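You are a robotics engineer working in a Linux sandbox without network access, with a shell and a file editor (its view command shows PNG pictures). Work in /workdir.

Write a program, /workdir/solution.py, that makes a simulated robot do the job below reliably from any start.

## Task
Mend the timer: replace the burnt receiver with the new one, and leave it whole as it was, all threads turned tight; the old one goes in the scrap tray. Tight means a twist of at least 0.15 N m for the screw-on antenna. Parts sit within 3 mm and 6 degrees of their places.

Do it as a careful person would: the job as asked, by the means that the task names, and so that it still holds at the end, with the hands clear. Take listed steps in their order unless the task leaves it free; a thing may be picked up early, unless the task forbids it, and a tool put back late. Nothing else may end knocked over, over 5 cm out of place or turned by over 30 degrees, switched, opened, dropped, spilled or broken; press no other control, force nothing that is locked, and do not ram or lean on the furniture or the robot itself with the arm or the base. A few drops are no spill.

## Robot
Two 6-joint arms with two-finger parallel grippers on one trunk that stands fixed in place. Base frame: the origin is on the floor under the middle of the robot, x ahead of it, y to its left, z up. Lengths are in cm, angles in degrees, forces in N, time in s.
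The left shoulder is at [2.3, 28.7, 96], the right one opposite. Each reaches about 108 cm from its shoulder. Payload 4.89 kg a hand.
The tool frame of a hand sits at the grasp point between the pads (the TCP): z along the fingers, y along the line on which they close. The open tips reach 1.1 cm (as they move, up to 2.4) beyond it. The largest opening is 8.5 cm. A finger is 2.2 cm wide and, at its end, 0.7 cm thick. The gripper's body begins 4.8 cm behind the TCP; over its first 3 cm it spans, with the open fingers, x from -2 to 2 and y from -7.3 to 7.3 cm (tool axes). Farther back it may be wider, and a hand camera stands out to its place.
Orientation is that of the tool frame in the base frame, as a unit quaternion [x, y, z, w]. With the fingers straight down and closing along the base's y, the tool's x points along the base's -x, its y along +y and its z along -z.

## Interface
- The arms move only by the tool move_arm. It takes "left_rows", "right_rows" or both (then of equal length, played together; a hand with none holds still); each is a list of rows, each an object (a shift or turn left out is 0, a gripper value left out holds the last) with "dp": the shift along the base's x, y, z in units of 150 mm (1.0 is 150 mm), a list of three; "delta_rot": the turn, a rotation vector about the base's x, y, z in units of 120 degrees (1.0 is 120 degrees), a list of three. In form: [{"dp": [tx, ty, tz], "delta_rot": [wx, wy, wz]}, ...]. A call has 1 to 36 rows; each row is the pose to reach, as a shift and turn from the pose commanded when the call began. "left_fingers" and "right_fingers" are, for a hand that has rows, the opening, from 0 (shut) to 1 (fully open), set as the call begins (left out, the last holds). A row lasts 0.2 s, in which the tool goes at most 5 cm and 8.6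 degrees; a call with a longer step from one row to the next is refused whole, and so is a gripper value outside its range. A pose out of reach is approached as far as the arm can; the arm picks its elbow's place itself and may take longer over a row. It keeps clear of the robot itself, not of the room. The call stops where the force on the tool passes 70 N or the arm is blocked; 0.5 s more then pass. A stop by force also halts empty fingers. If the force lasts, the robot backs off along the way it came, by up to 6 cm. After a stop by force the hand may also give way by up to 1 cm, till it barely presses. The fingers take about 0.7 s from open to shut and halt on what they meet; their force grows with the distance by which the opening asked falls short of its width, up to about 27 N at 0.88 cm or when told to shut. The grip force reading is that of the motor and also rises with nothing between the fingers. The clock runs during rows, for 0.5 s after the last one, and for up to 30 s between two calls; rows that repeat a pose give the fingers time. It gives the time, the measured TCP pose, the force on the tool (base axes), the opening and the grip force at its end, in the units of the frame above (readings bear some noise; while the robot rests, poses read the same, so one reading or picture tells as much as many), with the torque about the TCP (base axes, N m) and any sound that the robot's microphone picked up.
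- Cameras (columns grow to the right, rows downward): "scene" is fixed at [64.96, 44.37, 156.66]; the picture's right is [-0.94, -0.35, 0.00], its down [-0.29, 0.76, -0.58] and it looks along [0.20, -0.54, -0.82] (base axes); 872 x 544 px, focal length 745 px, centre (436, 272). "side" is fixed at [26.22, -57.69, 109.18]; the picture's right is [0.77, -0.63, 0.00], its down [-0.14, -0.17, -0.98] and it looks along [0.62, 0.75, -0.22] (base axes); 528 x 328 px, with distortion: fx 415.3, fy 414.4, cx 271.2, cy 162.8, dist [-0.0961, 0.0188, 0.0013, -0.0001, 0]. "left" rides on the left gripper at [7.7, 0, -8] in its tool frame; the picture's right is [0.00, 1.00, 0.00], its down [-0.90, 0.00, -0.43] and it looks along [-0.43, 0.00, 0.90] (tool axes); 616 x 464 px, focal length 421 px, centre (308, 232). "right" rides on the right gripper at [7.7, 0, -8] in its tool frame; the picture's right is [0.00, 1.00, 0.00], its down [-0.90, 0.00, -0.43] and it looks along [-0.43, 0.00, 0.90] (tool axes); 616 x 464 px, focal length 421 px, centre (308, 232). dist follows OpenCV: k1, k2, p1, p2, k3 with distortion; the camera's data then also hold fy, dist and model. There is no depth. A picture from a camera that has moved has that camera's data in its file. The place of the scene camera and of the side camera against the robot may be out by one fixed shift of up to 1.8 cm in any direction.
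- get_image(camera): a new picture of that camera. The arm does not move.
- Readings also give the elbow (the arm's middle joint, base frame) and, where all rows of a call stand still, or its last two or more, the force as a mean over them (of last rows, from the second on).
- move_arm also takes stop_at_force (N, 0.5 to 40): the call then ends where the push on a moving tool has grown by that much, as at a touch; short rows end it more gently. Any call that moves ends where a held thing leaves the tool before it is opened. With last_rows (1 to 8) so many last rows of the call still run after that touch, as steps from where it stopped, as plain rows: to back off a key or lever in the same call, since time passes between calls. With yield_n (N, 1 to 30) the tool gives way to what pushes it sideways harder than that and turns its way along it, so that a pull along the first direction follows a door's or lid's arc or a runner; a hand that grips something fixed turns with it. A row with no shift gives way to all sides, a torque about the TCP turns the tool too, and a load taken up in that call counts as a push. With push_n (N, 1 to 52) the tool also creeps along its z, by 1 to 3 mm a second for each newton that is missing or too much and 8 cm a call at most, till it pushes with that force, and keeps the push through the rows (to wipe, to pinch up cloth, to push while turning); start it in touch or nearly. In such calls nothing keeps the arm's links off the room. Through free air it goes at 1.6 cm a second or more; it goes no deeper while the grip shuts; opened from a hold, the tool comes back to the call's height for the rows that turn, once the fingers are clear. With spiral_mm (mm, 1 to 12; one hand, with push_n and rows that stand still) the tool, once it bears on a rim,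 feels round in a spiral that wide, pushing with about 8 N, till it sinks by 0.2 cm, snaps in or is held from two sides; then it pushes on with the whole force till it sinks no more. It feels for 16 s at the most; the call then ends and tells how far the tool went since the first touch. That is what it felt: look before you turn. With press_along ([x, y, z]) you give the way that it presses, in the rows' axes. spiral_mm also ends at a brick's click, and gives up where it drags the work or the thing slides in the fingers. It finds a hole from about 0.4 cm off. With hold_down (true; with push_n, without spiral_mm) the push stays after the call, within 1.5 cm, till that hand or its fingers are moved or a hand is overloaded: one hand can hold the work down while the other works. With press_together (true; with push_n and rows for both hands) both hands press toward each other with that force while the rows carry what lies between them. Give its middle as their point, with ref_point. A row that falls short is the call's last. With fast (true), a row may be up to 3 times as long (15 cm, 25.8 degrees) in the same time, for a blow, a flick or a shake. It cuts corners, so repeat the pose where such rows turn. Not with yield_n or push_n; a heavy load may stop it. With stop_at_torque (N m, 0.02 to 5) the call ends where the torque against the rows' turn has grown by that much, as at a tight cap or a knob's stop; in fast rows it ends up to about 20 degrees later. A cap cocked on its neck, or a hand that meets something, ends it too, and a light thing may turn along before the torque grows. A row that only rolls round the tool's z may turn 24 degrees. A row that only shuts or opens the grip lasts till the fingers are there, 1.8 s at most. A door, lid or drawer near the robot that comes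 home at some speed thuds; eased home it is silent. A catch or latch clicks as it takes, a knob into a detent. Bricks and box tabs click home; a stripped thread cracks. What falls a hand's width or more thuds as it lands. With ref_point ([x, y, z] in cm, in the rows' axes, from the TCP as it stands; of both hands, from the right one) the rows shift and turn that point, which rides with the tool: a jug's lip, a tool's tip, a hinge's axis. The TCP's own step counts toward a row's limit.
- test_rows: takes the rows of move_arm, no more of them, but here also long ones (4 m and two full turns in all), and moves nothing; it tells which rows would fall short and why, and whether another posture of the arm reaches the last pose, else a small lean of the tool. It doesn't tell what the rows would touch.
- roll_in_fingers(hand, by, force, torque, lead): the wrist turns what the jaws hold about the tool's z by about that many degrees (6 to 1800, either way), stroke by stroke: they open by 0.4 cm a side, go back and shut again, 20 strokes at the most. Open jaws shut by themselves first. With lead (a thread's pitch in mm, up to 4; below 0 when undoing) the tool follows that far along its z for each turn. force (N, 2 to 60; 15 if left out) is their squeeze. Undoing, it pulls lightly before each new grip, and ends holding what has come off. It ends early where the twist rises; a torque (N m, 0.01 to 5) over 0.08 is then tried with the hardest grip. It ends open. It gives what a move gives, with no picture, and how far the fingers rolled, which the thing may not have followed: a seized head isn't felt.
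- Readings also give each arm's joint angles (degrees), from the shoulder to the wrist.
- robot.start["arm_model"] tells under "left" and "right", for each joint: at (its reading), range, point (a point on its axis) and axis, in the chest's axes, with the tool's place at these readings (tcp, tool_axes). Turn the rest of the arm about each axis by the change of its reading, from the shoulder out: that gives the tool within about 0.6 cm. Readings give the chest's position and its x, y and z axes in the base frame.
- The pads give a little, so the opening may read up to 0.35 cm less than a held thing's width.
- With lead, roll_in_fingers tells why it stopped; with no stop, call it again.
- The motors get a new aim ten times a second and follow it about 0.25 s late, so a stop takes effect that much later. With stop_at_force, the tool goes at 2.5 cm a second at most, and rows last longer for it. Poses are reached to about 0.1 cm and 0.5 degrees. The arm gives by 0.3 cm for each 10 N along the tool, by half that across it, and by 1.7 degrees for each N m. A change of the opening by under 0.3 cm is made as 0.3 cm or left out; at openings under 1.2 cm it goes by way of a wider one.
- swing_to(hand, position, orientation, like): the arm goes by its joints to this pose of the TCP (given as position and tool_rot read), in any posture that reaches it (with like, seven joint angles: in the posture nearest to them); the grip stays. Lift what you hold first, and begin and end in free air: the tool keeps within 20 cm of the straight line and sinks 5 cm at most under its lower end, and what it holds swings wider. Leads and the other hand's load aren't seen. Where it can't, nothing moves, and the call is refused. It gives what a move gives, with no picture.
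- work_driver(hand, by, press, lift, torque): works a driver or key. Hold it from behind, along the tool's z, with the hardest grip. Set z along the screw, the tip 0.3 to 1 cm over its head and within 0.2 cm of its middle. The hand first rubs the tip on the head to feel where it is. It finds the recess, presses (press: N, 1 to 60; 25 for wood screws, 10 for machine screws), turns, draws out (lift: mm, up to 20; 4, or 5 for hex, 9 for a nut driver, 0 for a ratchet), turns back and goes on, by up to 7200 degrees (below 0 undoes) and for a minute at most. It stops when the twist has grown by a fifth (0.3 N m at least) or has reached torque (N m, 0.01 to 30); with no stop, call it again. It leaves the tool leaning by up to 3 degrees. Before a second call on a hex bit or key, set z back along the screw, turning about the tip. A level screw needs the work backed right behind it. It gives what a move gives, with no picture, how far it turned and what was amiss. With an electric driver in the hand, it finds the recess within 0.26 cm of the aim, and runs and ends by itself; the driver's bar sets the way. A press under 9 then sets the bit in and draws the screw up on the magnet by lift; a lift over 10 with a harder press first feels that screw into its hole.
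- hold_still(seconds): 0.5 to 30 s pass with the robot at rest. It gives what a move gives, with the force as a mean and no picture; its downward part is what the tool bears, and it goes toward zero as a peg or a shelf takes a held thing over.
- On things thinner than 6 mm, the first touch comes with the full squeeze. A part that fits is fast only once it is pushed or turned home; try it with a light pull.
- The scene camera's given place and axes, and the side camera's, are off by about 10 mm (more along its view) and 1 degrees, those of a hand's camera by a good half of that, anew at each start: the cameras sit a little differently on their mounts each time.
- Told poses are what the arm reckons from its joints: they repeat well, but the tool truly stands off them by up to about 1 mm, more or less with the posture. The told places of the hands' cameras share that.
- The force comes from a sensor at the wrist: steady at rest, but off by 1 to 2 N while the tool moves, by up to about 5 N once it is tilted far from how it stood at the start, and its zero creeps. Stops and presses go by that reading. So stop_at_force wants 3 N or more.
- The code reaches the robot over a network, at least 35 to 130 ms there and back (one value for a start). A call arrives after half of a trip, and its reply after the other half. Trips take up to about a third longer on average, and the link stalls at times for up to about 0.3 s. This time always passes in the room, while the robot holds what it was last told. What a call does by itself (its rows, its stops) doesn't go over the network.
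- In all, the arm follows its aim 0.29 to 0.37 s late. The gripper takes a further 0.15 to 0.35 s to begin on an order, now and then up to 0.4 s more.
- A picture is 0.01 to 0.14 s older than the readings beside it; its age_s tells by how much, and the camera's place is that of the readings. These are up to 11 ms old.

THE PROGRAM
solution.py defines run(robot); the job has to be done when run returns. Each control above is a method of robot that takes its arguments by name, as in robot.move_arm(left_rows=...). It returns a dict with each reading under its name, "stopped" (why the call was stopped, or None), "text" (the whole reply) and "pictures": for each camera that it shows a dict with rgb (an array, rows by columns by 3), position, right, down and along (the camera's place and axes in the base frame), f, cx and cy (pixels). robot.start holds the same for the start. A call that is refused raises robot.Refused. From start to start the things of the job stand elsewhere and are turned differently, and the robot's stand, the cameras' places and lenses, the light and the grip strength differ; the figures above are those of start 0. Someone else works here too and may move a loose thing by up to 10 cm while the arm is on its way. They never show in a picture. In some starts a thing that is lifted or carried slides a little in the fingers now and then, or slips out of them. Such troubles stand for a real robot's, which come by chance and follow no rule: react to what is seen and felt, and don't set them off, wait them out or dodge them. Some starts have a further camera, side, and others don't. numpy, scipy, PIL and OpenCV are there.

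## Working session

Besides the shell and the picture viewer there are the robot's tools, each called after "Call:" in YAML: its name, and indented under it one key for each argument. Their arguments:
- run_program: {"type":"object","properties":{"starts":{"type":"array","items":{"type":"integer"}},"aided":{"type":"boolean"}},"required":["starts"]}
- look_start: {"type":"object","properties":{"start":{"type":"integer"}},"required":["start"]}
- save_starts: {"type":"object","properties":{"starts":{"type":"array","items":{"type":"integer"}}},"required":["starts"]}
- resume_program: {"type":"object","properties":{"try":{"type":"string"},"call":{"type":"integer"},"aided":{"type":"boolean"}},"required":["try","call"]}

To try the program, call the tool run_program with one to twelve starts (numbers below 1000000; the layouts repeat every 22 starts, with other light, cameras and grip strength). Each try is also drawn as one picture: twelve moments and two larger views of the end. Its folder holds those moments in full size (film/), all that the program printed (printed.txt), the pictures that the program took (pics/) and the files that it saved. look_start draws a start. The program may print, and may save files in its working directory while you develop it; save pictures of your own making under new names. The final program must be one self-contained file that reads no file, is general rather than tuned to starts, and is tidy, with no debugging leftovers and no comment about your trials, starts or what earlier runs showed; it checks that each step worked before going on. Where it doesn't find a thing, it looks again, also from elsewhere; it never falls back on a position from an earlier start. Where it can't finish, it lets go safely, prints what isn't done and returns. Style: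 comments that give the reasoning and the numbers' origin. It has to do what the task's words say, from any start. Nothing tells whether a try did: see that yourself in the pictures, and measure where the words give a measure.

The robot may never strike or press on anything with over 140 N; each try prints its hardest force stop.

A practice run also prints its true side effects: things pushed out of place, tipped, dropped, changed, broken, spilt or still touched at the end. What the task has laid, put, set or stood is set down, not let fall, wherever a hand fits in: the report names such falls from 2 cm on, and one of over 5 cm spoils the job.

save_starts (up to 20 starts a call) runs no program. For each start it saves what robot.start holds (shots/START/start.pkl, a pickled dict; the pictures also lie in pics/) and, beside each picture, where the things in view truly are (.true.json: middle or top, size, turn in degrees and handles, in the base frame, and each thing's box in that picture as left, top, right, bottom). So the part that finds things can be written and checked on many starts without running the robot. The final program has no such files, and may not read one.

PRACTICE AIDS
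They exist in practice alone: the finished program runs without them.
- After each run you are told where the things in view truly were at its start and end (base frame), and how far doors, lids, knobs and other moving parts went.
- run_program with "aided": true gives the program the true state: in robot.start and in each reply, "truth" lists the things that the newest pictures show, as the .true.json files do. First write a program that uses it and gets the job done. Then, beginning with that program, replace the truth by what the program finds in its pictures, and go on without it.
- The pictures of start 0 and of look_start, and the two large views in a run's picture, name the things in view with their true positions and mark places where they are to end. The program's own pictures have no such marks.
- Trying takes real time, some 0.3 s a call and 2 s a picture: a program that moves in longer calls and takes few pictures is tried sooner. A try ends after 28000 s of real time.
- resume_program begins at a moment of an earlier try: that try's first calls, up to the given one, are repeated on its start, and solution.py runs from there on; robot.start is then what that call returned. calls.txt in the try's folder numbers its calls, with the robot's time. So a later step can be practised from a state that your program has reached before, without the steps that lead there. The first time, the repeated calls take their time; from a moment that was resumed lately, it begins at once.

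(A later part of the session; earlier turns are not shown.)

```bash
cd /workdir; sed -n 1,420p solution.py
```

```text
"""Mend the timer: swap its burnt receiver for the new one, scrap the old one and put the timer together again.

The antenna screws onto a stud that comes up through the cover, and so holds the cover down. Hence the order:
antenna off, cover off, burnt receiver into the tray, new receiver into its socket, cover on, antenna tight.

The cameras' places are told to about 1 cm, while the parts fit with about 0.1 cm of play. So the fixed cameras
only give a first guess. Each hand's camera is calibrated on the cover, and every part is measured by fitting a
model of its edges to close pictures: before it is taken, while it is held and after it is let go. Every move
that may touch has a force stop. A step whose check fails, or whose part was moved or has slipped, is begun anew
from wherever the parts then are.

Lengths are in cm, angles in degrees and forces in N. A pose is a 4 x 4 frame, by default in the base frame.
"""
from collections import namedtuple
from contextlib import suppress
from itertools import product

import cv2
import numpy as np
from scipy import ndimage
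from scipy.optimize import least_squares
from scipy.spatial import cKDTree
from scipy.spatial.transform import Rotation

UP = np.array([0.0, 0.0, 1.0])
DOWN = np.diag([-1.0, 1.0, -1.0])   # fingers down, camera on the robot's side
WIDE_OPEN = 8.5                     # the fingers' largest opening


class Failed(Exception):
    """A step can't be finished; the text says why."""


class Astray(Exception):
    """A thing is not where it was thought to be: it was moved, or it slipped out of the fingers."""


def unit(v):
    return np.asarray(v, float) / np.linalg.norm(v)


def turn(axis, degrees):
    return Rotation.from_rotvec(unit(axis) * degrees, degrees=True).as_matrix()


def rotvec(R):
    return Rotation.from_matrix(R).as_rotvec(degrees=True)


def heading(v):
    return np.degrees(np.arctan2(v[1], v[0]))


def wrap(angle, period=360.0):
    return (angle + period / 2) % period - period / 2


def tool(yaw, tilt=0.0, roll=0.0):
    """Fingers down; yaw is where the camera looks, tilt leans the wrist to the camera's side."""
    return turn(UP, yaw) @ turn([0, 1, 0], -tilt) @ turn([1, 0, 0], roll) @ DOWN


def corners(low, high, n=2):
    """A box's corners, or with n > 2 a lattice that fills it."""
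    return np.stack(np.meshgrid(*np.linspace(low, high, n).T), -1).reshape(-1, 3)


def frame(p, R=np.eye(3)):
    M = np.eye(4)
    M[:3, :3], M[:3, 3] = R, p
    return M


def step_of(x):
    """Shift (cm) and rotation vector (degrees) as a frame."""
    return frame(x[:3], Rotation.from_rotvec(x[3:], degrees=True).as_matrix())


def apply(M, points):
    return np.asarray(points) @ M[:3, :3].T + M[:3, 3]


def raised(pose, by):
    return frame(UP * by) @ pose


# ---------------------------------------------------------------- the arms
class Arm:
    """One arm: its reach, its straight moves and its fingers."""

    def __init__(self, robot, name, readings):
        self.robot, self.name, self.readings = robot, name, readings
        # The links' lengths, from the joints in the arm's model. Shoulder, elbow and first wrist joint are parallel.
        model = robot.start["arm_model"][name]
        chest, axes = np.array(robot.start["chest position"]), np.array(robot.start["chest axes"])
        pt = chest + np.array(model["point"]) @ axes
        across = np.array(model["axis"][1]) @ axes
        flat = lambda v: np.linalg.norm(v - across * (v @ across))
        tcp = chest + np.array(model["tcp"]) @ axes
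        self.base = pt[0]
        self.upper, self.fore = flat(pt[3] - pt[1]), flat(pt[4] - pt[3])
        self.hand = (tcp - pt[5]) @ (np.array(model["tool_axes"][2]) @ axes)
        wrist = tcp - self.hand * (np.array(model["tool_axes"][2]) @ axes)
        self.link = np.linalg.norm(wrist - pt[5])
        self.offset = (wrist - self.base) @ across
        # Rows count from the commanded pose, which differs from the measured one by what the arm gives.
        self.aim_p, self.aim_R = self.p, self.R
        self.mount = self.told_mount = np.linalg.inv(self.pose) @ camera_frame(robot.start["pictures"][name])
        # Each arm stands off its told pose by its own 0.1 cm, so each measures the timer's frame for itself.
        self.timer = None
        # The thing in the fingers, the grip it was taken with, its pose in the tool frame and its width.
        self.held = self.grip = self.hold = None
        self.held_width = 0.0

    def read(self, key):
        return np.array(self.readings[f"{self.name}_{key}"], float)

    p = property(lambda self: self.read("position"))
    R = property(lambda self: Rotation.from_quat(self.read("tool_rot")).as_matrix())
    pose = property(lambda self: frame(self.p, self.R))
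    aim = property(lambda self: frame(self.aim_p, self.aim_R))
    width = property(lambda self: float(self.read("gripper_width")))

    @property
    def purchase(self):
        """How far the held thing could slide before it leaves the pads; no grip here is deeper than 3 cm."""
        return np.clip(tip_depth(self.held_width) - apply(self.hold, self.held.shape.at)[:, 2].min(), 0.5, 3.0)

    def picture(self):
        reply = self.robot.get_image(camera=self.name)
        return View(reply["pictures"][self.name], self)

    def _wrist(self, p, z):
        """Axis of the last joint but one, and the three wrist joints' places from the hand inward."""
        w = p - self.hand * z
        out = w - self.base
        pan = np.radians(heading(out)) - np.arcsin(np.clip(self.offset / np.hypot(*out[:2]), -1, 1))
        across = np.array([-np.sin(pan), np.cos(pan), 0.0])
        axis = unit(np.cross(z, across))
        return axis, np.array([w, w - self.link * axis, w - self.link * axis - self.offset * across])

    def wrist_joints(self, pose):
        return self._wrist(pose[:3, 3], pose[:3, 2])[1]

    def slack(self, pose):
        """By how many cm the arm could stretch farther at this pose."""
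        return self.upper + self.fore - np.linalg.norm(self.wrist_joints(pose)[2] - self.base)

    def leaned(self, pose, about=None, slack=0.6):
        """The pose with the wrist leaning toward the shoulder just enough to be in reach (known to 0.6 cm)."""
        about = pose[:3, 3] if about is None else about
        axis = np.cross(-UP, about - self.base)
        for angle in range(46):
            tried = frame(about, turn(axis, angle)) @ frame(-about) @ pose
            if self.slack(tried) > slack:
                break
        return tried

    def twist(self, p, R):
        """The last joint's angle at this pose, counted anticlockwise as seen from the wrist."""
        axis = self._wrist(p, R[:, 2])[0]
        return np.degrees(np.arctan2(np.cross(axis, R[:, 0]) @ R[:, 2], -axis @ R[:, 0]))

    def twisted(self, p, z, twist):
        """The orientation with the fingers along z and the last joint at this angle."""
        x = turn(-z, twist) @ -self._wrist(p, z)[0]
        return np.c_[x, np.cross(z, x), z]

    def _call(self, rows, end, **options):
        """One move_arm call that is meant to end at `end`. True if it ran through; a lost load is raised."""
        reply = self.robot.move_arm(**{f"{self.name}_rows": rows}, **options)
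        self.readings.update(reply)
        # After a stop or a row that fell short, the robot commands the pose where the tool stands.
        # The arm's give explains no more than 0.8 cm, for that takes 27 N; a push goes where it has to.
        if "push_n" in options:
            end = self.p, self.R
        through = not reply["stopped"] and np.linalg.norm(self.p - end[0]) < 0.8
        self.aim_p, self.aim_R = end if through else (self.p, self.R)
        if self.held:
            if "left the tool" in (reply["stopped"] or "") or self.width < self.held_width / 2:
                thing, self.held = self.held, None
                thing.pose, thing.known = self.pose @ self.hold, False
                raise Astray(f"the {thing.name} slipped out")
            self.held.pose = self.pose @ self.hold
        return through

    def play(self, poses, opening=None, **options):
        """Run through the poses (p, R), a row each. True if the arm got to the last."""
        if opening is not None:
            options[f"{self.name}_fingers"] = float(np.clip(opening / WIDE_OPEN, 0, 1))
        while poses:                        # a call takes 36 rows, in units of 15 cm and 120 degrees
            rows, last, spun = [], self.aim_R, 0.0
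            for p, R in poses[:36]:
                # A row's turn is a rotation vector from the call's start, which flips at 180 degrees.
                spun += np.linalg.norm(rotvec(R @ last.T))
                if spun > 175:
                    break
                last = R
                rows.append({"dp": ((p - self.aim_p) / 15).tolist(),
                             "delta_rot": (rotvec(R @ self.aim_R.T) / 120).tolist()})
            if not self._call(rows, poses[len(rows) - 1], **options):
                return False
            poses = poses[len(rows):]
        return True

    def way(self, p0, R0, p1, R1, step):
        """Rows along a straight line, each under the 8.6 degrees allowed. A small turn is made the shortest way;
        in a large one the last joint turns evenly between its two angles, so that it never runs out."""
        t0, t1 = self.twist(p0, R0), self.twist(p1, R1)
        z0, z1 = R0[:, 2], R1[:, 2]
        lean = np.degrees(np.arccos(np.clip(z0 @ z1, -1, 1)))
        whole = rotvec(R1 @ R0.T)
        n = int(max(1, np.ceil(np.linalg.norm(p1 - p0) / step)))
        if np.linalg.norm(whole) < 60 and abs(t1 - t0) < 120:
            n = int(max(n, np.ceil(np.linalg.norm(whole) / 7.5)))
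            return [(p0 + (p1 - p0) * s, Rotation.from_rotvec(whole * s, degrees=True).as_matrix() @ R0)
                    for s in np.arange(1, n + 1) / n]
        n = int(max(n, np.ceil((abs(t1 - t0) + lean) / 7.5)))
        while True:
            poses = [(p, self.twisted(p, unit(z), t))
                     for p, z, t in zip(*(np.linspace(a, b, n + 1) for a, b in ((p0, p1), (z0, z1), (t0, t1))))]
            if max(np.linalg.norm(rotvec(b[1] @ a[1].T)) for a, b in zip(poses, poses[1:])) < 8.3:
                return poses[1:]
            n += 2

    def go(self, *stations, step=3.0, rest=1, **options):
        """Straight lines through the stations, `step` cm a row, and `rest` still rows to settle."""
        poses, p, R = [], self.aim_p, self.aim_R
        for station in stations:
            poses += self.way(p, R, station[:3, 3], station[:3, :3], step)
            p, R = poses[-1]
        return self.play(poses + poses[-1:] * rest, **options)

    def shift(self, by, **options):
        return self.go(frame(self.aim_p + by, self.aim_R), **options)

    def steer(self, pose, **options):
        """Go to a pose nearby, making up for how far the arm now stands off its aim."""
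        return self.go(frame(pose[:3, 3] + self.aim_p - self.p, pose[:3, :3] @ self.R.T @ self.aim_R), **options)

    def roll(self, degrees, step=22, by=np.zeros(3), **options):
        """Turn the upright hand about its own axis, anticlockwise from above, while it shifts a little."""
        # A row may turn up to 24 degrees only if it all but stays in place.
        n = int(np.clip(np.ceil(max(abs(degrees) / step, np.linalg.norm(by) / 0.05)), 1, 36))
        rows = [{"dp": (by * s / 15).tolist(), "delta_rot": [0, 0, degrees * s / 120]}
                for s in (k / n for k in range(1, n + 1))]
        return self._call(rows, (self.aim_p + by, turn(UP, degrees) @ self.aim_R), **options)

    def press(self, force, spiral):
        """Push straight down, feeling round by `spiral` mm for the hole if the held part bears on its rim."""
        if self.play([(self.aim_p, self.aim_R)] * 3, push_n=force, spiral_mm=spiral, press_along=[0, 0, -1]):
            # A search that has run its full time leaves the arm straining; a stop by touch ends that.
            self.shift(UP * -0.8, step=0.1, rest=0, stop_at_force=3)

    def fingers(self, opening):
        """A single still row lasts until the fingers have arrived."""
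        self.play([(self.aim_p, self.aim_R)], opening=opening)
        return self.width

    def let_go(self, opening):
        self.held = None
        self.fingers(opening)


# ---------------------------------------------------------------- shapes
# Colour steps (inside minus outside) that mark an edge; ANY takes a step of any colour.
ORANGE, RED, GREEN, BRASS = unit([1, 0, -1]), unit([1, -1, 0]), unit([-1, 2, -1]), unit([1, 1, -2])
DARK, ANY = unit([-1, -1, -1]), np.zeros(3)


class Shape:
    """A thing as points along its edges, in its own frame, and the boxes that may hide them.

    Each point has its edge's direction, the normals of the two faces that meet there, the way into the thing and
    the tint. crease is 1 if the edge shows between two visible faces too, 0 if only as outline, -1 for a flat mark.
    """

    def __init__(self):
        self.rows, self.solids = [], []

    def edge(self, a, b, n1, n2, inward, tint, crease, gap):
        a, b = np.array(a, float), np.array(b, float)
        n = max(1, int(round(np.linalg.norm(b - a) / gap)))
        for s in (np.arange(n) + 0.5) / n:
            self.rows.append(np.r_[a + (b - a) * s, unit(b - a), n1, n2, inward, tint, crease])

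    def box(self, low, high, tint, gap=0.4, crease=True, trim=0.1, skip=()):
        """The twelve edges of a box, less their rounded ends; skip lists faces as (axis, sign)."""
        ends, eye = {-1: np.array(low, float), 1: np.array(high, float)}, np.eye(3)
        self.solids.append((ends[-1], ends[1]))
        for k in range(3):
            i, j = (k + 1) % 3, (k + 2) % 3
            for si in (-1, 1):
                for sj in (-1, 1):
                    if (i, si) in skip or (j, sj) in skip or high[k] - low[k] < 3 * trim:
                        continue
                    at = eye[i] * ends[si][i] + eye[j] * ends[sj][j]
                    self.edge(at + eye[k] * (low[k] + trim), at + eye[k] * (high[k] - trim), eye[i] * si,
                              eye[j] * sj, -eye[i] * si - eye[j] * sj, tint, crease, gap)
        return self

    def patch(self, points, normal, tint, gap):
        """A flat mark on a face."""
        points = np.array(points, float)
        for a, b in zip(points, np.roll(points, -1, 0)):
            inward = np.cross(normal, b - a)
            inward *= np.sign(inward @ (points.mean(0) - a))
            self.edge(a, b, normal, -np.array(normal), unit(inward), tint, -1, gap)
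        return self

    def lathe(self, profile, tint, sides=36):
        """A round body from (radius, height) pairs, bottom to top; only its outline counts."""
        out = lambda k: np.array([np.cos(2 * np.pi * k / sides), np.sin(2 * np.pi * k / sides), 0.0])
        slopes = [(0, -1)] + [unit([z1 - z0, r0 - r1]) for (r0, z0), (r1, z1) in zip(profile, profile[1:])] + [(0, 1)]
        face = lambda i, k: out(k + 0.5) * slopes[i][0] + UP * slopes[i][1]
        for k in range(sides):
            for i, (r, z) in enumerate(profile):
                self.edge(out(k) * r + UP * z, out(k + 1) * r + UP * z, face(i, k), face(i + 1, k),
                          -face(i, k) - face(i + 1, k), tint, False, 9)
                if i:
                    self.edge(out(k) * profile[i - 1][0] + UP * profile[i - 1][1], out(k) * r + UP * z,
                              face(i, k - 1), face(i, k), -out(k), tint, False, 0.25)
        # Boxes inscribed in its lowest part stand in for it where it hides something.
        (r, low), (_, high) = profile[:2]
        self.solids += [(-out(k) * r + UP * low, out(k) * r + UP * high) for k in np.arange(1, 6) * sides / 24]
        return self

    def done(self):
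        rows = np.array(self.rows)
        self.at, self.along, self.n1, self.n2, self.inward, self.tint = (rows[:, k:k + 3] for k in range(0, 18, 3))
        self.crease = rows[:, 18]
        self.low, self.high = self.at.min(0), self.at.max(0)
        self.middle = (self.low + self.high) / 2
        return self

    def about_middle(self, R):
        return frame(self.middle, R) @ frame(-self.middle)

    def resting(self, R):
        """The pose in which it lies on the plane z = 0 when turned by R, its middle over the origin."""
        return frame(-np.r_[(R @ self.middle)[:2], (self.at @ R[2]).min()], R)


def behind(eye, points, boxes, margin=0.04):
    """Which points are hidden from the eye by one of the boxes."""
    ray = points - eye
    ray = np.where(np.abs(ray) < 1e-9, 1e-9, ray)
    hidden = np.zeros(len(points), bool)
    for low, high in boxes:
        a, b = (low + margin - eye) / ray, (high - margin - eye) / ray
        near, far = np.minimum(a, b).max(1), np.maximum(a, b).min(1)
        hidden |= (near < far) & (near < 1) & (far > 0)
    return hidden


def sunk(points, others):
    """Which points lie more than 0.25 cm deep in one of the other (shape, pose)."""
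    inside = np.zeros(len(points), bool)
    for shape, pose in others:
        local = apply(np.linalg.inv(pose), points)
        for low, high in shape.solids:
            inside |= (np.abs(local - (low + high) / 2) < np.abs(high - low) / 2 - 0.25).all(1)
    return inside


# ---------------------------------------------------------------- pictures
def camera_frame(picture):
    axes = np.c_[picture["right"], picture["down"], picture["along"]]
    return frame(picture["position"], Rotation.from_matrix(axes).as_matrix())


class View:
    """A picture with the place of its camera; for a hand camera also the hand's pose and opening."""

    def __init__(self, picture, arm=None):
        rgb, self.f = picture["rgb"], picture["f"]
        self.centre = np.array([picture["cx"], picture["cy"]]) - 0.5      # told from the first pixel's corner
        if "dist" in picture:
            lens = lambda fy: np.array([[self.f, 0, self.centre[0]], [0, fy, self.centre[1]], [0, 0, 1]])
            rgb = cv2.undistort(rgb, lens(picture["fy"]), np.array(picture["dist"], float), None, lens(self.f))
        self.rgb = rgb.astype(np.float32)
        self.smooth = cv2.GaussianBlur(self.rgb, (0, 0), 0.7)
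        self.size = rgb.shape[1::-1]
        self.arm, self.told = arm, camera_frame(picture)
        if arm:
            self.hand, self.width = arm.pose, arm.width

    @property
    def camera(self):
        return self.hand @ self.arm.mount if self.arm else self.told

    def pixels(self, points):
        """Where points in the camera's frame lie in the picture."""
        return points[..., :2] / np.maximum(points[..., 2:], 0.5) * self.f + self.centre

    def project(self, points):
        return self.pixels(apply(np.linalg.inv(self.camera), points))

    def pixel_area(self, point):
        """How many cm2 a pixel covers as far off as this point."""
        return (np.linalg.norm(point - self.camera[:3, 3]) / self.f) ** 2

    def hit(self, pixel, height):
        """The points at this height that the pixels show."""
        pixel = np.asarray(pixel, float)
        camera = self.camera
        ray = np.concatenate([(pixel - self.centre) / self.f, np.ones_like(pixel[..., :1])], -1) @ camera[:3, :3].T
        return camera[:3, 3] + ray * (height - camera[2, 3]) / np.minimum(ray[..., 2:], -0.02)

    def covered(self, clouds):
        """The pixels inside the outlines of these clouds of points."""
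        mask = np.zeros(self.size[::-1], np.uint8)
        for points in clouds:
            cv2.fillConvexPoly(mask, cv2.convexHull(self.project(points).astype(np.int32)), 1)
        return mask > 0

    def open_sight(self, clouds=()):
        """The pixels that neither the fingers nor the clouds cover."""
        boxes = finger_boxes(self.width) if self.arm else ()
```

```bash
cd /workdir; sed -n 420,860p solution.py
```

```text
        boxes = finger_boxes(self.width) if self.arm else ()
        fingers = [apply(self.hand, corners(low - 0.25, high + 0.25)) for low, high in boxes]
        return ~self.covered(fingers + list(clouds))

    def clear(self, points, pad=0.1):
        """Which points (base frame) are in the picture and not behind the fingers."""
        uv = self.project(points)
        ok = np.all((uv > 3) & (uv < np.array(self.size) - 4), 1)
        if self.arm:
            inverse = np.linalg.inv(self.hand)
            ok &= ~behind(apply(inverse, self.camera[:3, 3]), apply(inverse, points), finger_boxes(self.width), -pad)
        return ok


def tip_depth(opening):
    """How far the fingertips reach beyond the TCP: 2.4 cm when nearly shut, 1.1 cm when wide open."""
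    return 2.4 - 1.3 * (max(opening - 1.2, 0) / 7.3) ** 2


def finger_boxes(opening):
    """Pad (2.2 by 0.7 cm, as told), finger and knuckle (as the cameras show them) of both sides, in the tool frame."""
    y, z = opening / 2, tip_depth(opening)
    right = [((-1.1, y, z - 3.75), (1.1, y + 0.7, z)), ((-0.75, y, z - 6), (0.75, y + 1.4, z - 0.9)),
             ((-1.9, y, z - 7), (1.9, y + 3.2, z - 4.2))]
    right = [(np.array(a), np.array(b)) for a, b in right]
    return right + [(np.array([a[0], -b[1], a[2]]), np.array([b[0], -a[1], b[2]])) for a, b in right]


def outline(shape, pose, view, others=()):
    """The edge points that the view should show, with their pixels, outward normals and tints."""
    eye = apply(np.linalg.inv(pose), view.camera[:3, 3])
    to_eye = eye - shape.at
    to_eye /= np.linalg.norm(to_eye, axis=1, keepdims=True)
    f1, f2 = (to_eye * shape.n1).sum(1), (to_eye * shape.n2).sum(1)
    rim = np.where(shape.crease < 0, f1 > 0.2, (f1 > 0) != (f2 > 0))
    keep = np.flatnonzero(rim | ((shape.crease > 0) & (np.minimum(f1, f2) > 0.15)))
    points = apply(pose, shape.at[keep])
    ok = ~behind(eye, shape.at[keep], shape.solids) & view.clear(points)
    for other, other_pose in others:
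        inverse = np.linalg.inv(other_pose)
        ok &= ~behind(apply(inverse, view.camera[:3, 3]), apply(inverse, points), other.solids, -0.1)
    keep, points = keep[ok], points[ok]
    uv = view.project(points)
    along = view.project(points + 0.02 * shape.along[keep] @ pose[:3, :3].T) - uv
    inward = view.project(points + 0.02 * shape.inward[keep] @ pose[:3, :3].T) - uv
    normal = along[:, ::-1] * [1, -1] / (np.linalg.norm(along, axis=1, keepdims=True) + 1e-9)
    normal *= np.where((normal * inward).sum(1) > 0, -1, 1)[:, None]
    return keep, uv, normal, shape.tint[keep] * rim[keep, None]


def sample(image, uv):
    """The image's values between its pixels, for an array of points of any shape."""
    uv = np.asarray(uv, np.float32)
    flat = uv.reshape(-1, 2)
    rows = -(-len(flat) // 1000)                      # remap takes no side longer than 32767
    grid = np.resize(flat, (max(rows, 1), 1000, 2))
    out = cv2.remap(image, grid, None, cv2.INTER_LINEAR, borderMode=cv2.BORDER_REPLICATE)
    return out.reshape(-1, *image.shape[2:])[:len(flat)].reshape(uv.shape[:-1] + image.shape[2:])


def nearest_edges(view, uv, normal, tint, reach):
    """Along each normal: how far off the best colour step lies (px), and how strong it is."""
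    offsets = np.arange(-reach - 1, reach + 1.01, 0.5)
    line = uv[:, None] + normal[:, None] * offsets[:, None]
    side = (normal[:, ::-1] * [1, -1])[:, None]
    colours = sum(sample(view.smooth, line + side * k) for k in (-1, 0, 1)) / 3
    step = colours[:, :-2] - colours[:, 2:]
    strength = np.where(tint.any(1)[:, None], (step * tint[:, None]).sum(2), np.linalg.norm(step, axis=2))
    offsets = offsets[1:-1]
    peak = (strength[:, 1:-1] >= strength[:, :-2]) & (strength[:, 1:-1] > strength[:, 2:])
    # The root keeps a strong edge nearby from outbidding a fair one in the right place.
    score = np.sqrt(np.maximum(strength[:, 1:-1], 0)) * peak * np.exp(-0.7 * (offsets[1:-1] / reach) ** 2)
    k, n = score.argmax(1) + 1, np.arange(len(uv))
    a, b, c = strength[n, k - 1], strength[n, k], strength[n, k + 1]
    shift = np.clip(0.25 * (a - c) / np.minimum(a - 2 * b + c, -1e-6), -0.3, 0.3)
    return offsets[k] + shift, np.where(score.max(1) > 0, b, 0)


def fit(shape, views, pose, spread, reaches=(8, 5, 3, 2, 2), others=(), axes=None):
    """Pull a shape's edges onto the pictures' edges, which are sought within `reaches` px in turn.

    spread tells how far the given pose may be off (cm, degrees; along and about the thing's own axes
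    or the given ones), 0 for what is fixed. Returns the pose and the share of its edges found.
    """
    free = np.flatnonzero(spread)
    spread = np.array(spread, float)[free]
    pivot = frame(apply(pose, shape.middle), pose[:3, :3] if axes is None else axes)
    inside = np.linalg.inv(pivot) @ pose
    moved = lambda x: pivot @ step_of(np.eye(6)[:, free] @ x) @ inside
    x, share = np.zeros(len(free)), 0.0

    def across(x, found):
        return np.concatenate([(view.project(apply(moved(x), shape.at[keep])) * normal).sum(1)
                               for view, keep, normal in found])

    for reach in reaches:
        found, goal, weight = [], [], []
        for view in views:
            keep, uv, normal, tint = outline(shape, moved(x), view, others)
            if len(keep):
                offset, strength = nearest_edges(view, uv, normal, tint, reach)
                found.append((view, keep, normal))
                goal.append((uv * normal).sum(1) + offset)
                weight.append(np.clip((strength - 2) / 8, 0, 1))   # steps under 2 grey levels are grain
        if sum(map(len, goal)) < 12:
            return moved(x), 0.0
        goal, weight = np.concatenate(goal), np.concatenate(weight)
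        now = across(x, found)
        J = np.array([(across(x + d, found) - now) / 0.01 for d in np.eye(len(x)) * 0.01]).T
        dx = np.zeros(len(x))
        for scale in (reach, reach / 2, reach / 3, reach / 4, reach / 4):
            # Neighbouring edge points err together, so each counts as good to about 2 px only.
            w = weight / (1 + ((goal - now - J @ dx) / scale) ** 2) ** 2 / 4
            dx = np.linalg.solve(J.T * w @ J + np.diag(spread ** -2), J.T * w @ (goal - now) - x / spread ** 2)
        x = x + dx
        # An edge counts as found if a clear step lies within the pictures' blur of it, about 1.2 px.
        share = np.mean(np.minimum(weight * 2, 1) * (np.abs(goal - across(x, found)) < 1.2))
    return moved(x), share


def slide(shape, view, pose, reach, blur, axes=None):
    """Shift a pose by up to `reach` cm, across the view or along two given axes, to where its edges
    show best when seen `blur` px coarsely. Returns a score of at most 1 and the pose."""
    keep, uv, normal, tint = outline(shape, pose, view)
    if len(keep) < 12:
        return -1.0, pose
    uv, normal, tint = (a[::1 + len(keep) // 120] for a in (uv, normal, tint))
    axes = view.camera[:3, :2].T if axes is None else axes
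    middle = apply(pose, shape.middle)
    per_cm = view.project(middle + axes) - view.project(middle)
    n = int(np.ceil(reach * np.linalg.norm(per_cm, axis=1).max() / blur * 1.4))
    grid = np.linspace(-reach, reach, 2 * n + 1)
    moves = np.stack(np.meshgrid(grid, grid), -1).reshape(-1, 2)
    at, out = uv[:, None] + moves @ per_cm, normal[:, None] * blur
    step = sample(view.smooth, at - out) - sample(view.smooth, at + out)
    strength = np.where(tint.any(1)[:, None], (step * tint[:, None]).sum(2), np.linalg.norm(step, axis=2) - 5)
    # Steps count up to 30 grey levels, so that one glaring edge can't outweigh the rest of the outline.
    score = cv2.GaussianBlur(np.clip(strength / 30, -0.3, 1).mean(0).reshape(len(grid), -1), (0, 0), 0.8)
    return score.max(), frame(moves[score.argmax()] @ axes) @ pose


class Edges:
    """A picture's edges, sorted by direction and tint and smeared by `blur` px, to try many poses quickly."""

    def __init__(self, view, blur, valid):
        self.view, self.blur, self.maps = view, blur, {}
        # The colour steps over 2 px along both axes, and for ANY those of the colour that steps most.
        smooth = cv2.GaussianBlur(view.rgb, (0, 0), 0.9)
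        steps = np.stack([cv2.Sobel(smooth, -1, *way, scale=-0.25) for way in ((1, 0), (0, 1))], 2)
        self.steps = steps * valid[..., None, None]
        colour = (self.steps ** 2).sum(2).argmax(2)
        self.strongest = 1.5 * np.take_along_axis(self.steps, colour[..., None, None], 3)[..., 0]

    def map(self, tint, sector):
        """At half size, with 45 px of margin: the edges whose outward normals lie in this sixteenth of a turn."""
        if (tint, sector) not in self.maps:
            step = np.tensordot(self.steps, np.float32(tint), 1) if any(tint) else self.strongest
            out, aside = cv2.split(cv2.transform(step, turn(UP, -22.5 * sector)[:2, :2]))
            strength = np.clip(((out if any(tint) else np.abs(out) - 2) - 1.5 * np.abs(aside)) / 12, 0, 1)
            wide = cv2.dilate(cv2.GaussianBlur(strength, (0, 0), 0.8), np.ones((self.blur, self.blur)))
            self.maps[tint, sector] = np.pad(cv2.GaussianBlur(wide, (0, 0), self.blur / 2)[::2, ::2], 45)
        return self.maps[tint, sector]

    def scores(self, shape, pose, shifts, others):
        """How well the shape's edges show, at most 1, when they are moved in the picture by each of the shifts."""
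        _, uv, normal, tint = (a[::1 + len(a) // 50] for a in outline(shape, pose, self.view, others))
        sectors = np.round(np.degrees(np.arctan2(normal[:, 1], normal[:, 0])) / 22.5).astype(int) % 16
        total = np.zeros((91, 91), np.float32)
        for (x, y), colour, sector in zip(np.round(uv / 2).astype(int).tolist(), tint.tolist(), sectors.tolist()):
            total += self.map(tuple(colour), sector)[y:y + 91, x:x + 91]
        return sample(total, shifts / 2 + 45) / max(len(uv), 12)


def likeliest(scored):
    """The (score, pose) pair with the highest score."""
    return max(scored, key=lambda pair: pair[0])


def best_of(scored, count=1):
    """The best few poses of (score, pose) pairs."""
    return [pose for _, pose in sorted(scored, key=lambda pair: -pair[0])[:count]]


def blobs(mask):
    """Middle pixel and pixel count of each patch in the mask, the largest first."""
    mask = cv2.morphologyEx(mask.astype(np.uint8), cv2.MORPH_CLOSE, np.ones((5, 5)))
    _, _, stats, middles = cv2.connectedComponentsWithStats(mask)
    return sorted(zip(middles[1:], stats[1:, cv2.CC_STAT_AREA]), key=lambda blob: -blob[1])


def hued(view, low, high, saturation=0.4):
    """The pixels with a hue between two angles: red is at 0 degrees, orange at 25, yellow at 60, green at 120."""
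    hue, sat, value = cv2.split(cv2.cvtColor(view.smooth / 255, cv2.COLOR_RGB2HSV))
    return (wrap(hue) > low) & (wrap(hue) < high) & (sat > saturation) & (value > 0.1)


def blackish(view):
    """Less than half as bright as most of the picture, but neither coloured, like the board, nor a thin line."""
    value = view.smooth.max(2)
    dark = (value < 0.5 * np.percentile(value, 65)) & (np.ptp(view.smooth, axis=2) < 0.3 * value + 3)
    return ndimage.binary_opening(dark, np.ones((5, 5)))


# ---------------------------------------------------------------- the parts
# The sizes are those of the parts themselves, as measured in close pictures; none tells where a part stands.
# Each part's frame sits in the middle of its underside, z up.
def cover_shape(marks):
    """x across, y along; its marks are seven vents at either end of the top, and the opening underneath."""
    shape = Shape().box((-2.8, -7.9, 0), (2.8, 7.9, 5.2), ORANGE, gap=0.6, trim=0.3, crease=False)
    square = np.array([(-1, -1, 0), (1, -1, 0), (1, 1, 0), (-1, 1, 0)])
    if marks:
        for y in np.outer([-1, 1], 3.4 + 0.6 * np.arange(7)).ravel():
            shape.patch(square * [1.6, 0.085, 0] + [0, y, 5.2], UP, -ORANGE, 0.8)
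        shape.patch(square * [2.56, 7.66, 0], -UP, ANY, 0.6)
    return shape.done()


def card_shape(can, board):
    """x along the slot, y through the card: the metal can, the circuit board and its tongue."""
    return (Shape().box((-1.29, -0.39, 1.3), (1.29, 0.39, 3.8), can, gap=0.12, trim=0.06)
            .box((-1.49, -0.075, 0.8), (1.49, 0.075, 3.75), board, gap=0.12, trim=0.02, crease=False)
            .box((-1.1, -0.075, 0), (1.1, 0.075, 0.8), ANY, gap=0.12, trim=0.02, crease=False, skip=[(2, 1)]).done())


def sockets_shape():
    """The four beige sockets, in the timer's frame (x to the back, y along it, z = 0 on the table)."""
    shape = Shape()
    for y in SLOTS:
        shape.box((-1.58, y - 0.47, 2.1), (1.58, y + 0.47, 2.9), unit([1, 1, 0]), gap=0.15, trim=0.05)
    shape.solids.append((np.array([-2.6, -7.7, 0]), np.array([2.6, 7.7, 2.0])))     # the board they stand on
    return shape.done()


def tray_shape():
    """It is rounded underneath, so its outline begins a little above the table. Only its walls hide anything."""
    shape = Shape().box((-3.98, -4.81, 0.34), (3.98, 4.81, 2.32), RED, gap=0.4, trim=0.8, crease=False)
    (low, high), shape.solids = shape.solids[0], []
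    for inward in np.eye(3)[:2] * (high - low - 0.4):
        shape.solids += [(low, high - inward), (low + inward, high)]
    return shape.done()


SLOTS = (-5.8, -2.6, 2.6, 5.8)      # the sockets' places along the timer, from the stud in its middle
# Heights over the table: the seated parts' undersides, the stud's tip, the card in its holder, the tray's floor.
SEAT_COVER, SEAT_CARD, SEAT_ANTENNA, STUD_TOP, HOLDER_CARD, TRAY_FLOOR = 1.4, 2.2, 6.6, 7.4, 0.8, 0.4
COVER_BOX, COVER = cover_shape(False), cover_shape(True)
CARD, BURNT = card_shape(ANY, GREEN), card_shape(DARK, DARK)
SOCKETS, TRAY = sockets_shape(), tray_shape()
HOLDER = Shape().box((-2.79, -2.79, 0.14), (2.79, 2.79, 0.51), DARK, gap=0.3, trim=0.3, crease=False).done()
# The antenna's black body on its narrower brass foot.
ANTENNA = (Shape().lathe([(1.39, 0.92), (1.39, 2.0), (1.31, 3.53), (1.02, 4.1)], DARK)
           .lathe([(1.1, 0.02), (1.1, 0.9)], BRASS).done())
LEVEL = np.eye(3)


def nearer(view, pose, by):
    return frame(unit(view.camera[:3, 3] - pose[:3, 3]) * by) @ pose


def spot_cover(view):
    """Places where a picture shows the upright cover, best first; its size tells how far away it is.

    The leaflet's drawings of it are half its size, so they come out far below any table, under 45 cm.
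    """
    found = []
    for pixel, area in blobs(hued(view, 8, 40) & view.open_sight())[:6]:
        distance = view.f * np.sqrt(110 / area)          # it shows about 110 cm2 from any side
        if distance > 190:                               # no camera is that far from anything within reach
            break
        middle = apply(view.camera, np.r_[(pixel - view.centre) / view.f, 1] * distance)
        tries = [slide(COVER_BOX, view, nearer(view, frame(middle - UP * 2.6, turn(UP, yaw)), by * distance), 3, 5)
                 for yaw in range(0, 180, 10) for by in (-0.16, -0.08, 0, 0.08, 0.16, 0.28)]
        for pose in best_of(tries, 3):
            pose, share = fit(COVER_BOX, [view], pose, [4, 4, 4, 0, 0, 6], (8, 6, 4, 3, 2))
            if share > 0.5 and pose[2, 3] > 45:
                found.append((share, pose))
    return best_of(found, 6)


def sight_cover(view, guess, reach=3.5):
    """(share, pose) of the cover in one picture. Its outline is fitted first; the vents repeat every 0.6 cm
    and could hold the fit one step off, so it is also tried that far to either side."""
    pose, = best_of(slide(COVER_BOX, view, nearer(view, guess, by), reach, 6) for by in np.linspace(-1, 1, 7) * reach)
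    pose, _ = fit(COVER_BOX, [view], pose, [0.5, 0.5, 1, 2, 2, 4], (14, 10, 7, 5, 3))
    return likeliest(fit(COVER, [view], pose @ frame([0, y, 0]), [0.5, 0.5, 1, 4, 4, 4], (3, 3, 2, 2, 2))[::-1]
                     for y in (0, -0.6, 0.6))


def which_way_up(views, pose, others):
    """The cover's outline is much the same whichever face is up; its marks tell."""
    tries = []
    for roll in (0, 90, 180, 270):
        rolled = pose @ COVER.about_middle(turn([0, 1, 0], roll))
        rolled, _ = fit(COVER_BOX, views, rolled, [0.3, 0.3, 0.3, 3, 3, 3], others=others)
        rolled, share = fit(COVER, views, rolled, [0.1, 0.1, 0.1, 1, 1, 1], (3, 2, 2), others)
        # Each edge that should show counts for or against, so a face that is turned away earns nothing.
        tries.append(((share - 0.6) * sum(len(outline(COVER, rolled, view, others)[0]) for view in views), rolled))
    return best_of(tries)[0]


def calibrate(arm, sightings, seat):
    """Find where the hand's camera truly sits, and where the seated cover is for this arm.

    Each sighting is a view and the cover's pose in it. The cover is level and stays put, so only the right
    mount makes all of them agree. Returns the seat and the misfit (cm).
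    """
    sightings = [(view.hand, np.linalg.inv(view.camera) @ seen) for view, seen in sightings]

    def poses(x):
        return arm.told_mount @ step_of(x[:6]), seat @ step_of(np.r_[x[6:9], 0, 0, x[9]])

    def misfits(x):
        mount, cover = poses(x)
        rows = [x[:3] / 0.8, x[3:6] / 0.6]               # the told mount is good to 0.8 cm and 0.6 degrees
        for hand, seen in sightings:
            # From 22 cm the top is sighted to 0.04 cm and 0.25 degrees, from farther off much worse.
            off = np.linalg.inv(cover @ frame(UP * 5.2)) @ hand @ mount @ seen @ frame(UP * 5.2)
            weight = min(1, 26 / np.linalg.norm(apply(seen, UP * 5.2))) ** 4
            rows += [off[:3, 3] / 0.04 * weight, rotvec(off[:3, :3]) / 0.25 * weight]
        return np.concatenate(rows)

    solution = least_squares(misfits, np.zeros(10))
    arm.mount, cover = poses(solution.x)
    return cover, 0.04 * np.abs(solution.fun[6:].reshape(-1, 6)[:, :3]).max()


class Thing:
    """A loose thing: how it looks, how it is handled, and where it was last seen.

    mask picks out its colour, of which a picture shows `area` cm2; blur is how finely it is seen (px), and
    it looks the same after a turn by `period` degrees. Where it is, at least the share `least` of its edges shows.
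    It can be set down in its stances, and is lifted straight by `rise` cm with at most `pull` N.
    """

    def __init__(self, name, shape, mask, area, blur, period, stances=(), grips=(), rise=0.0, pull=0.0, least=0.55):
        self.name, self.shape, self.mask, self.area, self.blur, self.period = name, shape, mask, area, blur, period
        self.stances, self.grips, self.rise, self.pull = [shape.resting(R) for R in stances], grips, rise, pull
        self.least, self.pose, self.known = least, None, False

    middle = property(lambda self: apply(self.pose, self.shape.middle))
    points = property(lambda self: apply(self.pose, self.shape.at))

    def patches(self, view, height, clouds=()):
        """Where patches of its colour and size are, if they lie at this height; the clouds are other things."""
        found = blobs(self.mask(view) & view.open_sight(clouds))[:25]
        spots = [(view.hit(pixel, height), count) for pixel, count in found]
        return [spot for spot, count in spots if self.area[0] < count * view.pixel_area(spot) < self.area[1]]

    def standing_at(self, view, spot, floor):
        """(share, pose) if it stands upright on the floor near this spot."""
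        tries = [slide(self.shape, view, frame([*spot[:2], floor], turn(UP, yaw)), 2.2, self.blur, LEVEL[:2])
                 for yaw in range(0, self.period, 10)]
        return likeliest(fit(self.shape, [view], pose, [0.5, 0.5, 0, 0, 0, 8], (self.blur + 2, 4, 3, 2, 2))[::-1]
                         for pose in best_of(tries, 4))

    def lying_at(self, views, spot, floor, others, clouds):
        """(share, pose) however it lies near this spot, from several pictures."""
        shape, size = self.shape, self.shape.high[1]
        valid = [view.open_sight(clouds) for view in views]
        masks = [(self.mask(view) & ok).astype(np.float32) for view, ok in zip(views, valid)]
        # It is about where all the pictures show most of its colour.
        points = corners([spot[0] - 4, spot[1] - 4, floor + 0.4], [spot[0] + 4, spot[1] + 4, floor + 10], 21)
        points = points[~sunk(points, others)]
        votes = sum(np.log(0.003 + sample(cv2.GaussianBlur(mask, (0, 0), 10 + 4 * size), view.project(points)))
                    for view, mask in zip(views, masks))
        point = points[np.argmax(votes - 0.02 * np.linalg.norm(points - spot, axis=1))]
        poses = [frame(point, turn(UP, yaw) @ turn([0, 1, 0], tilt) @ turn(UP, spin)) @ frame(-shape.middle)
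                 for tilt in range(0, 181, 15) for spin in range(0, self.period, 15)
                 for yaw in np.linspace(0, 360, 1 + int(23.9 * np.sin(np.radians(tilt))), endpoint=False)]
        # First every turn within 2.4 cm of there; then the best ones again, close by and turned a little each way.
        rounds = (2.4, self.blur + 2, 0, 100), (0.6, self.blur, 6, 25), (0.4, self.blur, 3, 10)
        for reach, blur, nudge, count in rounds:
            edges = [Edges(view, blur, ok) for view, ok in zip(views, valid)]
            moves = corners([-reach] * 3, [reach] * 3, 11 if nudge else 25)
            shifts = [view.project(point + moves) - view.project(point) for view in views]
            nudges = [np.eye(4)] + [shape.about_middle(turn(axis, nudge)) for axis in np.r_[LEVEL, -LEVEL] if nudge]

            def placed(pose):
                score = sum(e.scores(shape, pose, shift, others if nudge else ()) for e, shift in zip(edges, shifts))
                score[moves[:, 2] + apply(pose, shape.at)[:, 2].min() < floor - 0.6] = 0
                return score.max(), frame(moves[score.argmax()]) @ pose

            poses = best_of((likeliest(placed(pose @ by) for by in nudges) for pose in poses), count)
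        tries = []
        for pose in poses:
            pose, share = fit(shape, views, pose, [0.5, 0.5, 0.5, 10, 10, 10], (self.blur + 3, 4, 3, 2, 2), others)
            # The two receivers have one shape, so the colour has to be there too.
            body = apply(pose, shape.at)
            seen = max(mask[view.covered([body])].sum() * view.pixel_area(point) for view, mask in zip(views, masks))
            tries.append((share * (seen > self.area[0] and sunk(body, others).mean() < 0.1), pose))
        return likeliest(tries)


class TableMap:
    """Which parts of the table top round the timer were seen to be bare, in cells of 0.25 cm."""

    def __init__(self, timer, views):
        self.timer, self.grid = timer, np.arange(-40, 40, 0.25)
        cells = np.stack(np.meshgrid(self.grid, self.grid, [0.0], indexing="ij"), -1)[:, :, 0]
        # The strips before and behind the timer are mostly bare; from there the even surface is followed
        # until an edge ends it: a thing, the leaflet or the table's rim.
        seed = (np.abs(np.abs(cells[..., 0]) - 5) < 1) & (np.abs(cells[..., 1]) < 9)
        self.bare = np.zeros(seed.shape, bool)
        for view in views + views:
            uv = view.project(apply(timer, cells))
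            shown = sample(np.pad(view.open_sight()[3:-3, 3:-3], 3).astype(np.uint8) * 255, uv) > 250
            colour = np.log(cv2.GaussianBlur(sample(view.smooth, uv), (0, 0), 0.8) + 10)
            # In logarithms, so that the light doesn't matter: colours alike to 35 %, and under 2.5 % change a cell.
            grey = np.ptp(colour, axis=2) < 0.35
            even = np.hypot(*np.gradient(colour, axis=(0, 1))).max(2) < 0.025
            regions, _ = ndimage.label(shown & grey & even)
            overlap = np.bincount(regions[(seed & (cells[..., 0] < 0)) | self.bare], minlength=regions.max() + 1)
            overlap[0] = 0
            self.bare |= overlap[regions] > max(60, overlap.max() / 4)
        # Specks and scratches under about 1 cm across are no obstacles.
        holes, _ = ndimage.label(~self.bare)
        self.bare |= np.bincount(holes.ravel())[holes] < 40
        self.clear = ndimage.distance_transform_edt(self.bare) * 0.25
        self.leaflet = self.find_leaflet()

    def find_leaflet(self):
        """Slope, offset and ends of the leaflet's foot: the longest straight line behind the timer at which 1 cm
        of bare table ends. It is 42 cm long, so what doesn't show of it may lie to either side."""
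        ahead = lambda cells: np.roll(self.bare, -cells, 0)
        x, y = (self.grid[k] for k in np.nonzero(ahead(-4) & self.bare & ~ahead(1) & ~ahead(4)))
        lines = product(np.linspace(-0.4, 0.4, 41), np.arange(4, 30, 0.25))
        on = max((np.abs(x - slope * y - offset) < 0.3 for slope, offset in lines), key=np.sum)
        if on.sum() * 0.25 < 14:                         # the edges of other things are shorter than that
            return 0.0, self.grid[-1], self.grid[0], self.grid[-1]
        low, high = np.percentile(y[on], [2, 98])
        return *np.polyfit(y[on], x[on], 1), min(low, high - 42) - 1.5, max(high, low + 42) + 1.5

    def into_leaflet(self, points):
        """How far points lie behind the leaflet's face, which leans back by nearly 30 degrees."""
        x, y, z = np.moveaxis(apply(np.linalg.inv(self.timer), points), -1, 0)
        slope, offset, low, high = self.leaflet
        return np.min([x - slope * y - offset - 0.5 * z, y - low, high - y], 0)

    def room(self, points):
        """How far each point is from anything but bare table."""
        index = np.round((apply(np.linalg.inv(self.timer), points)[..., :2] - self.grid[0]) / 0.25).astype(int)
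```

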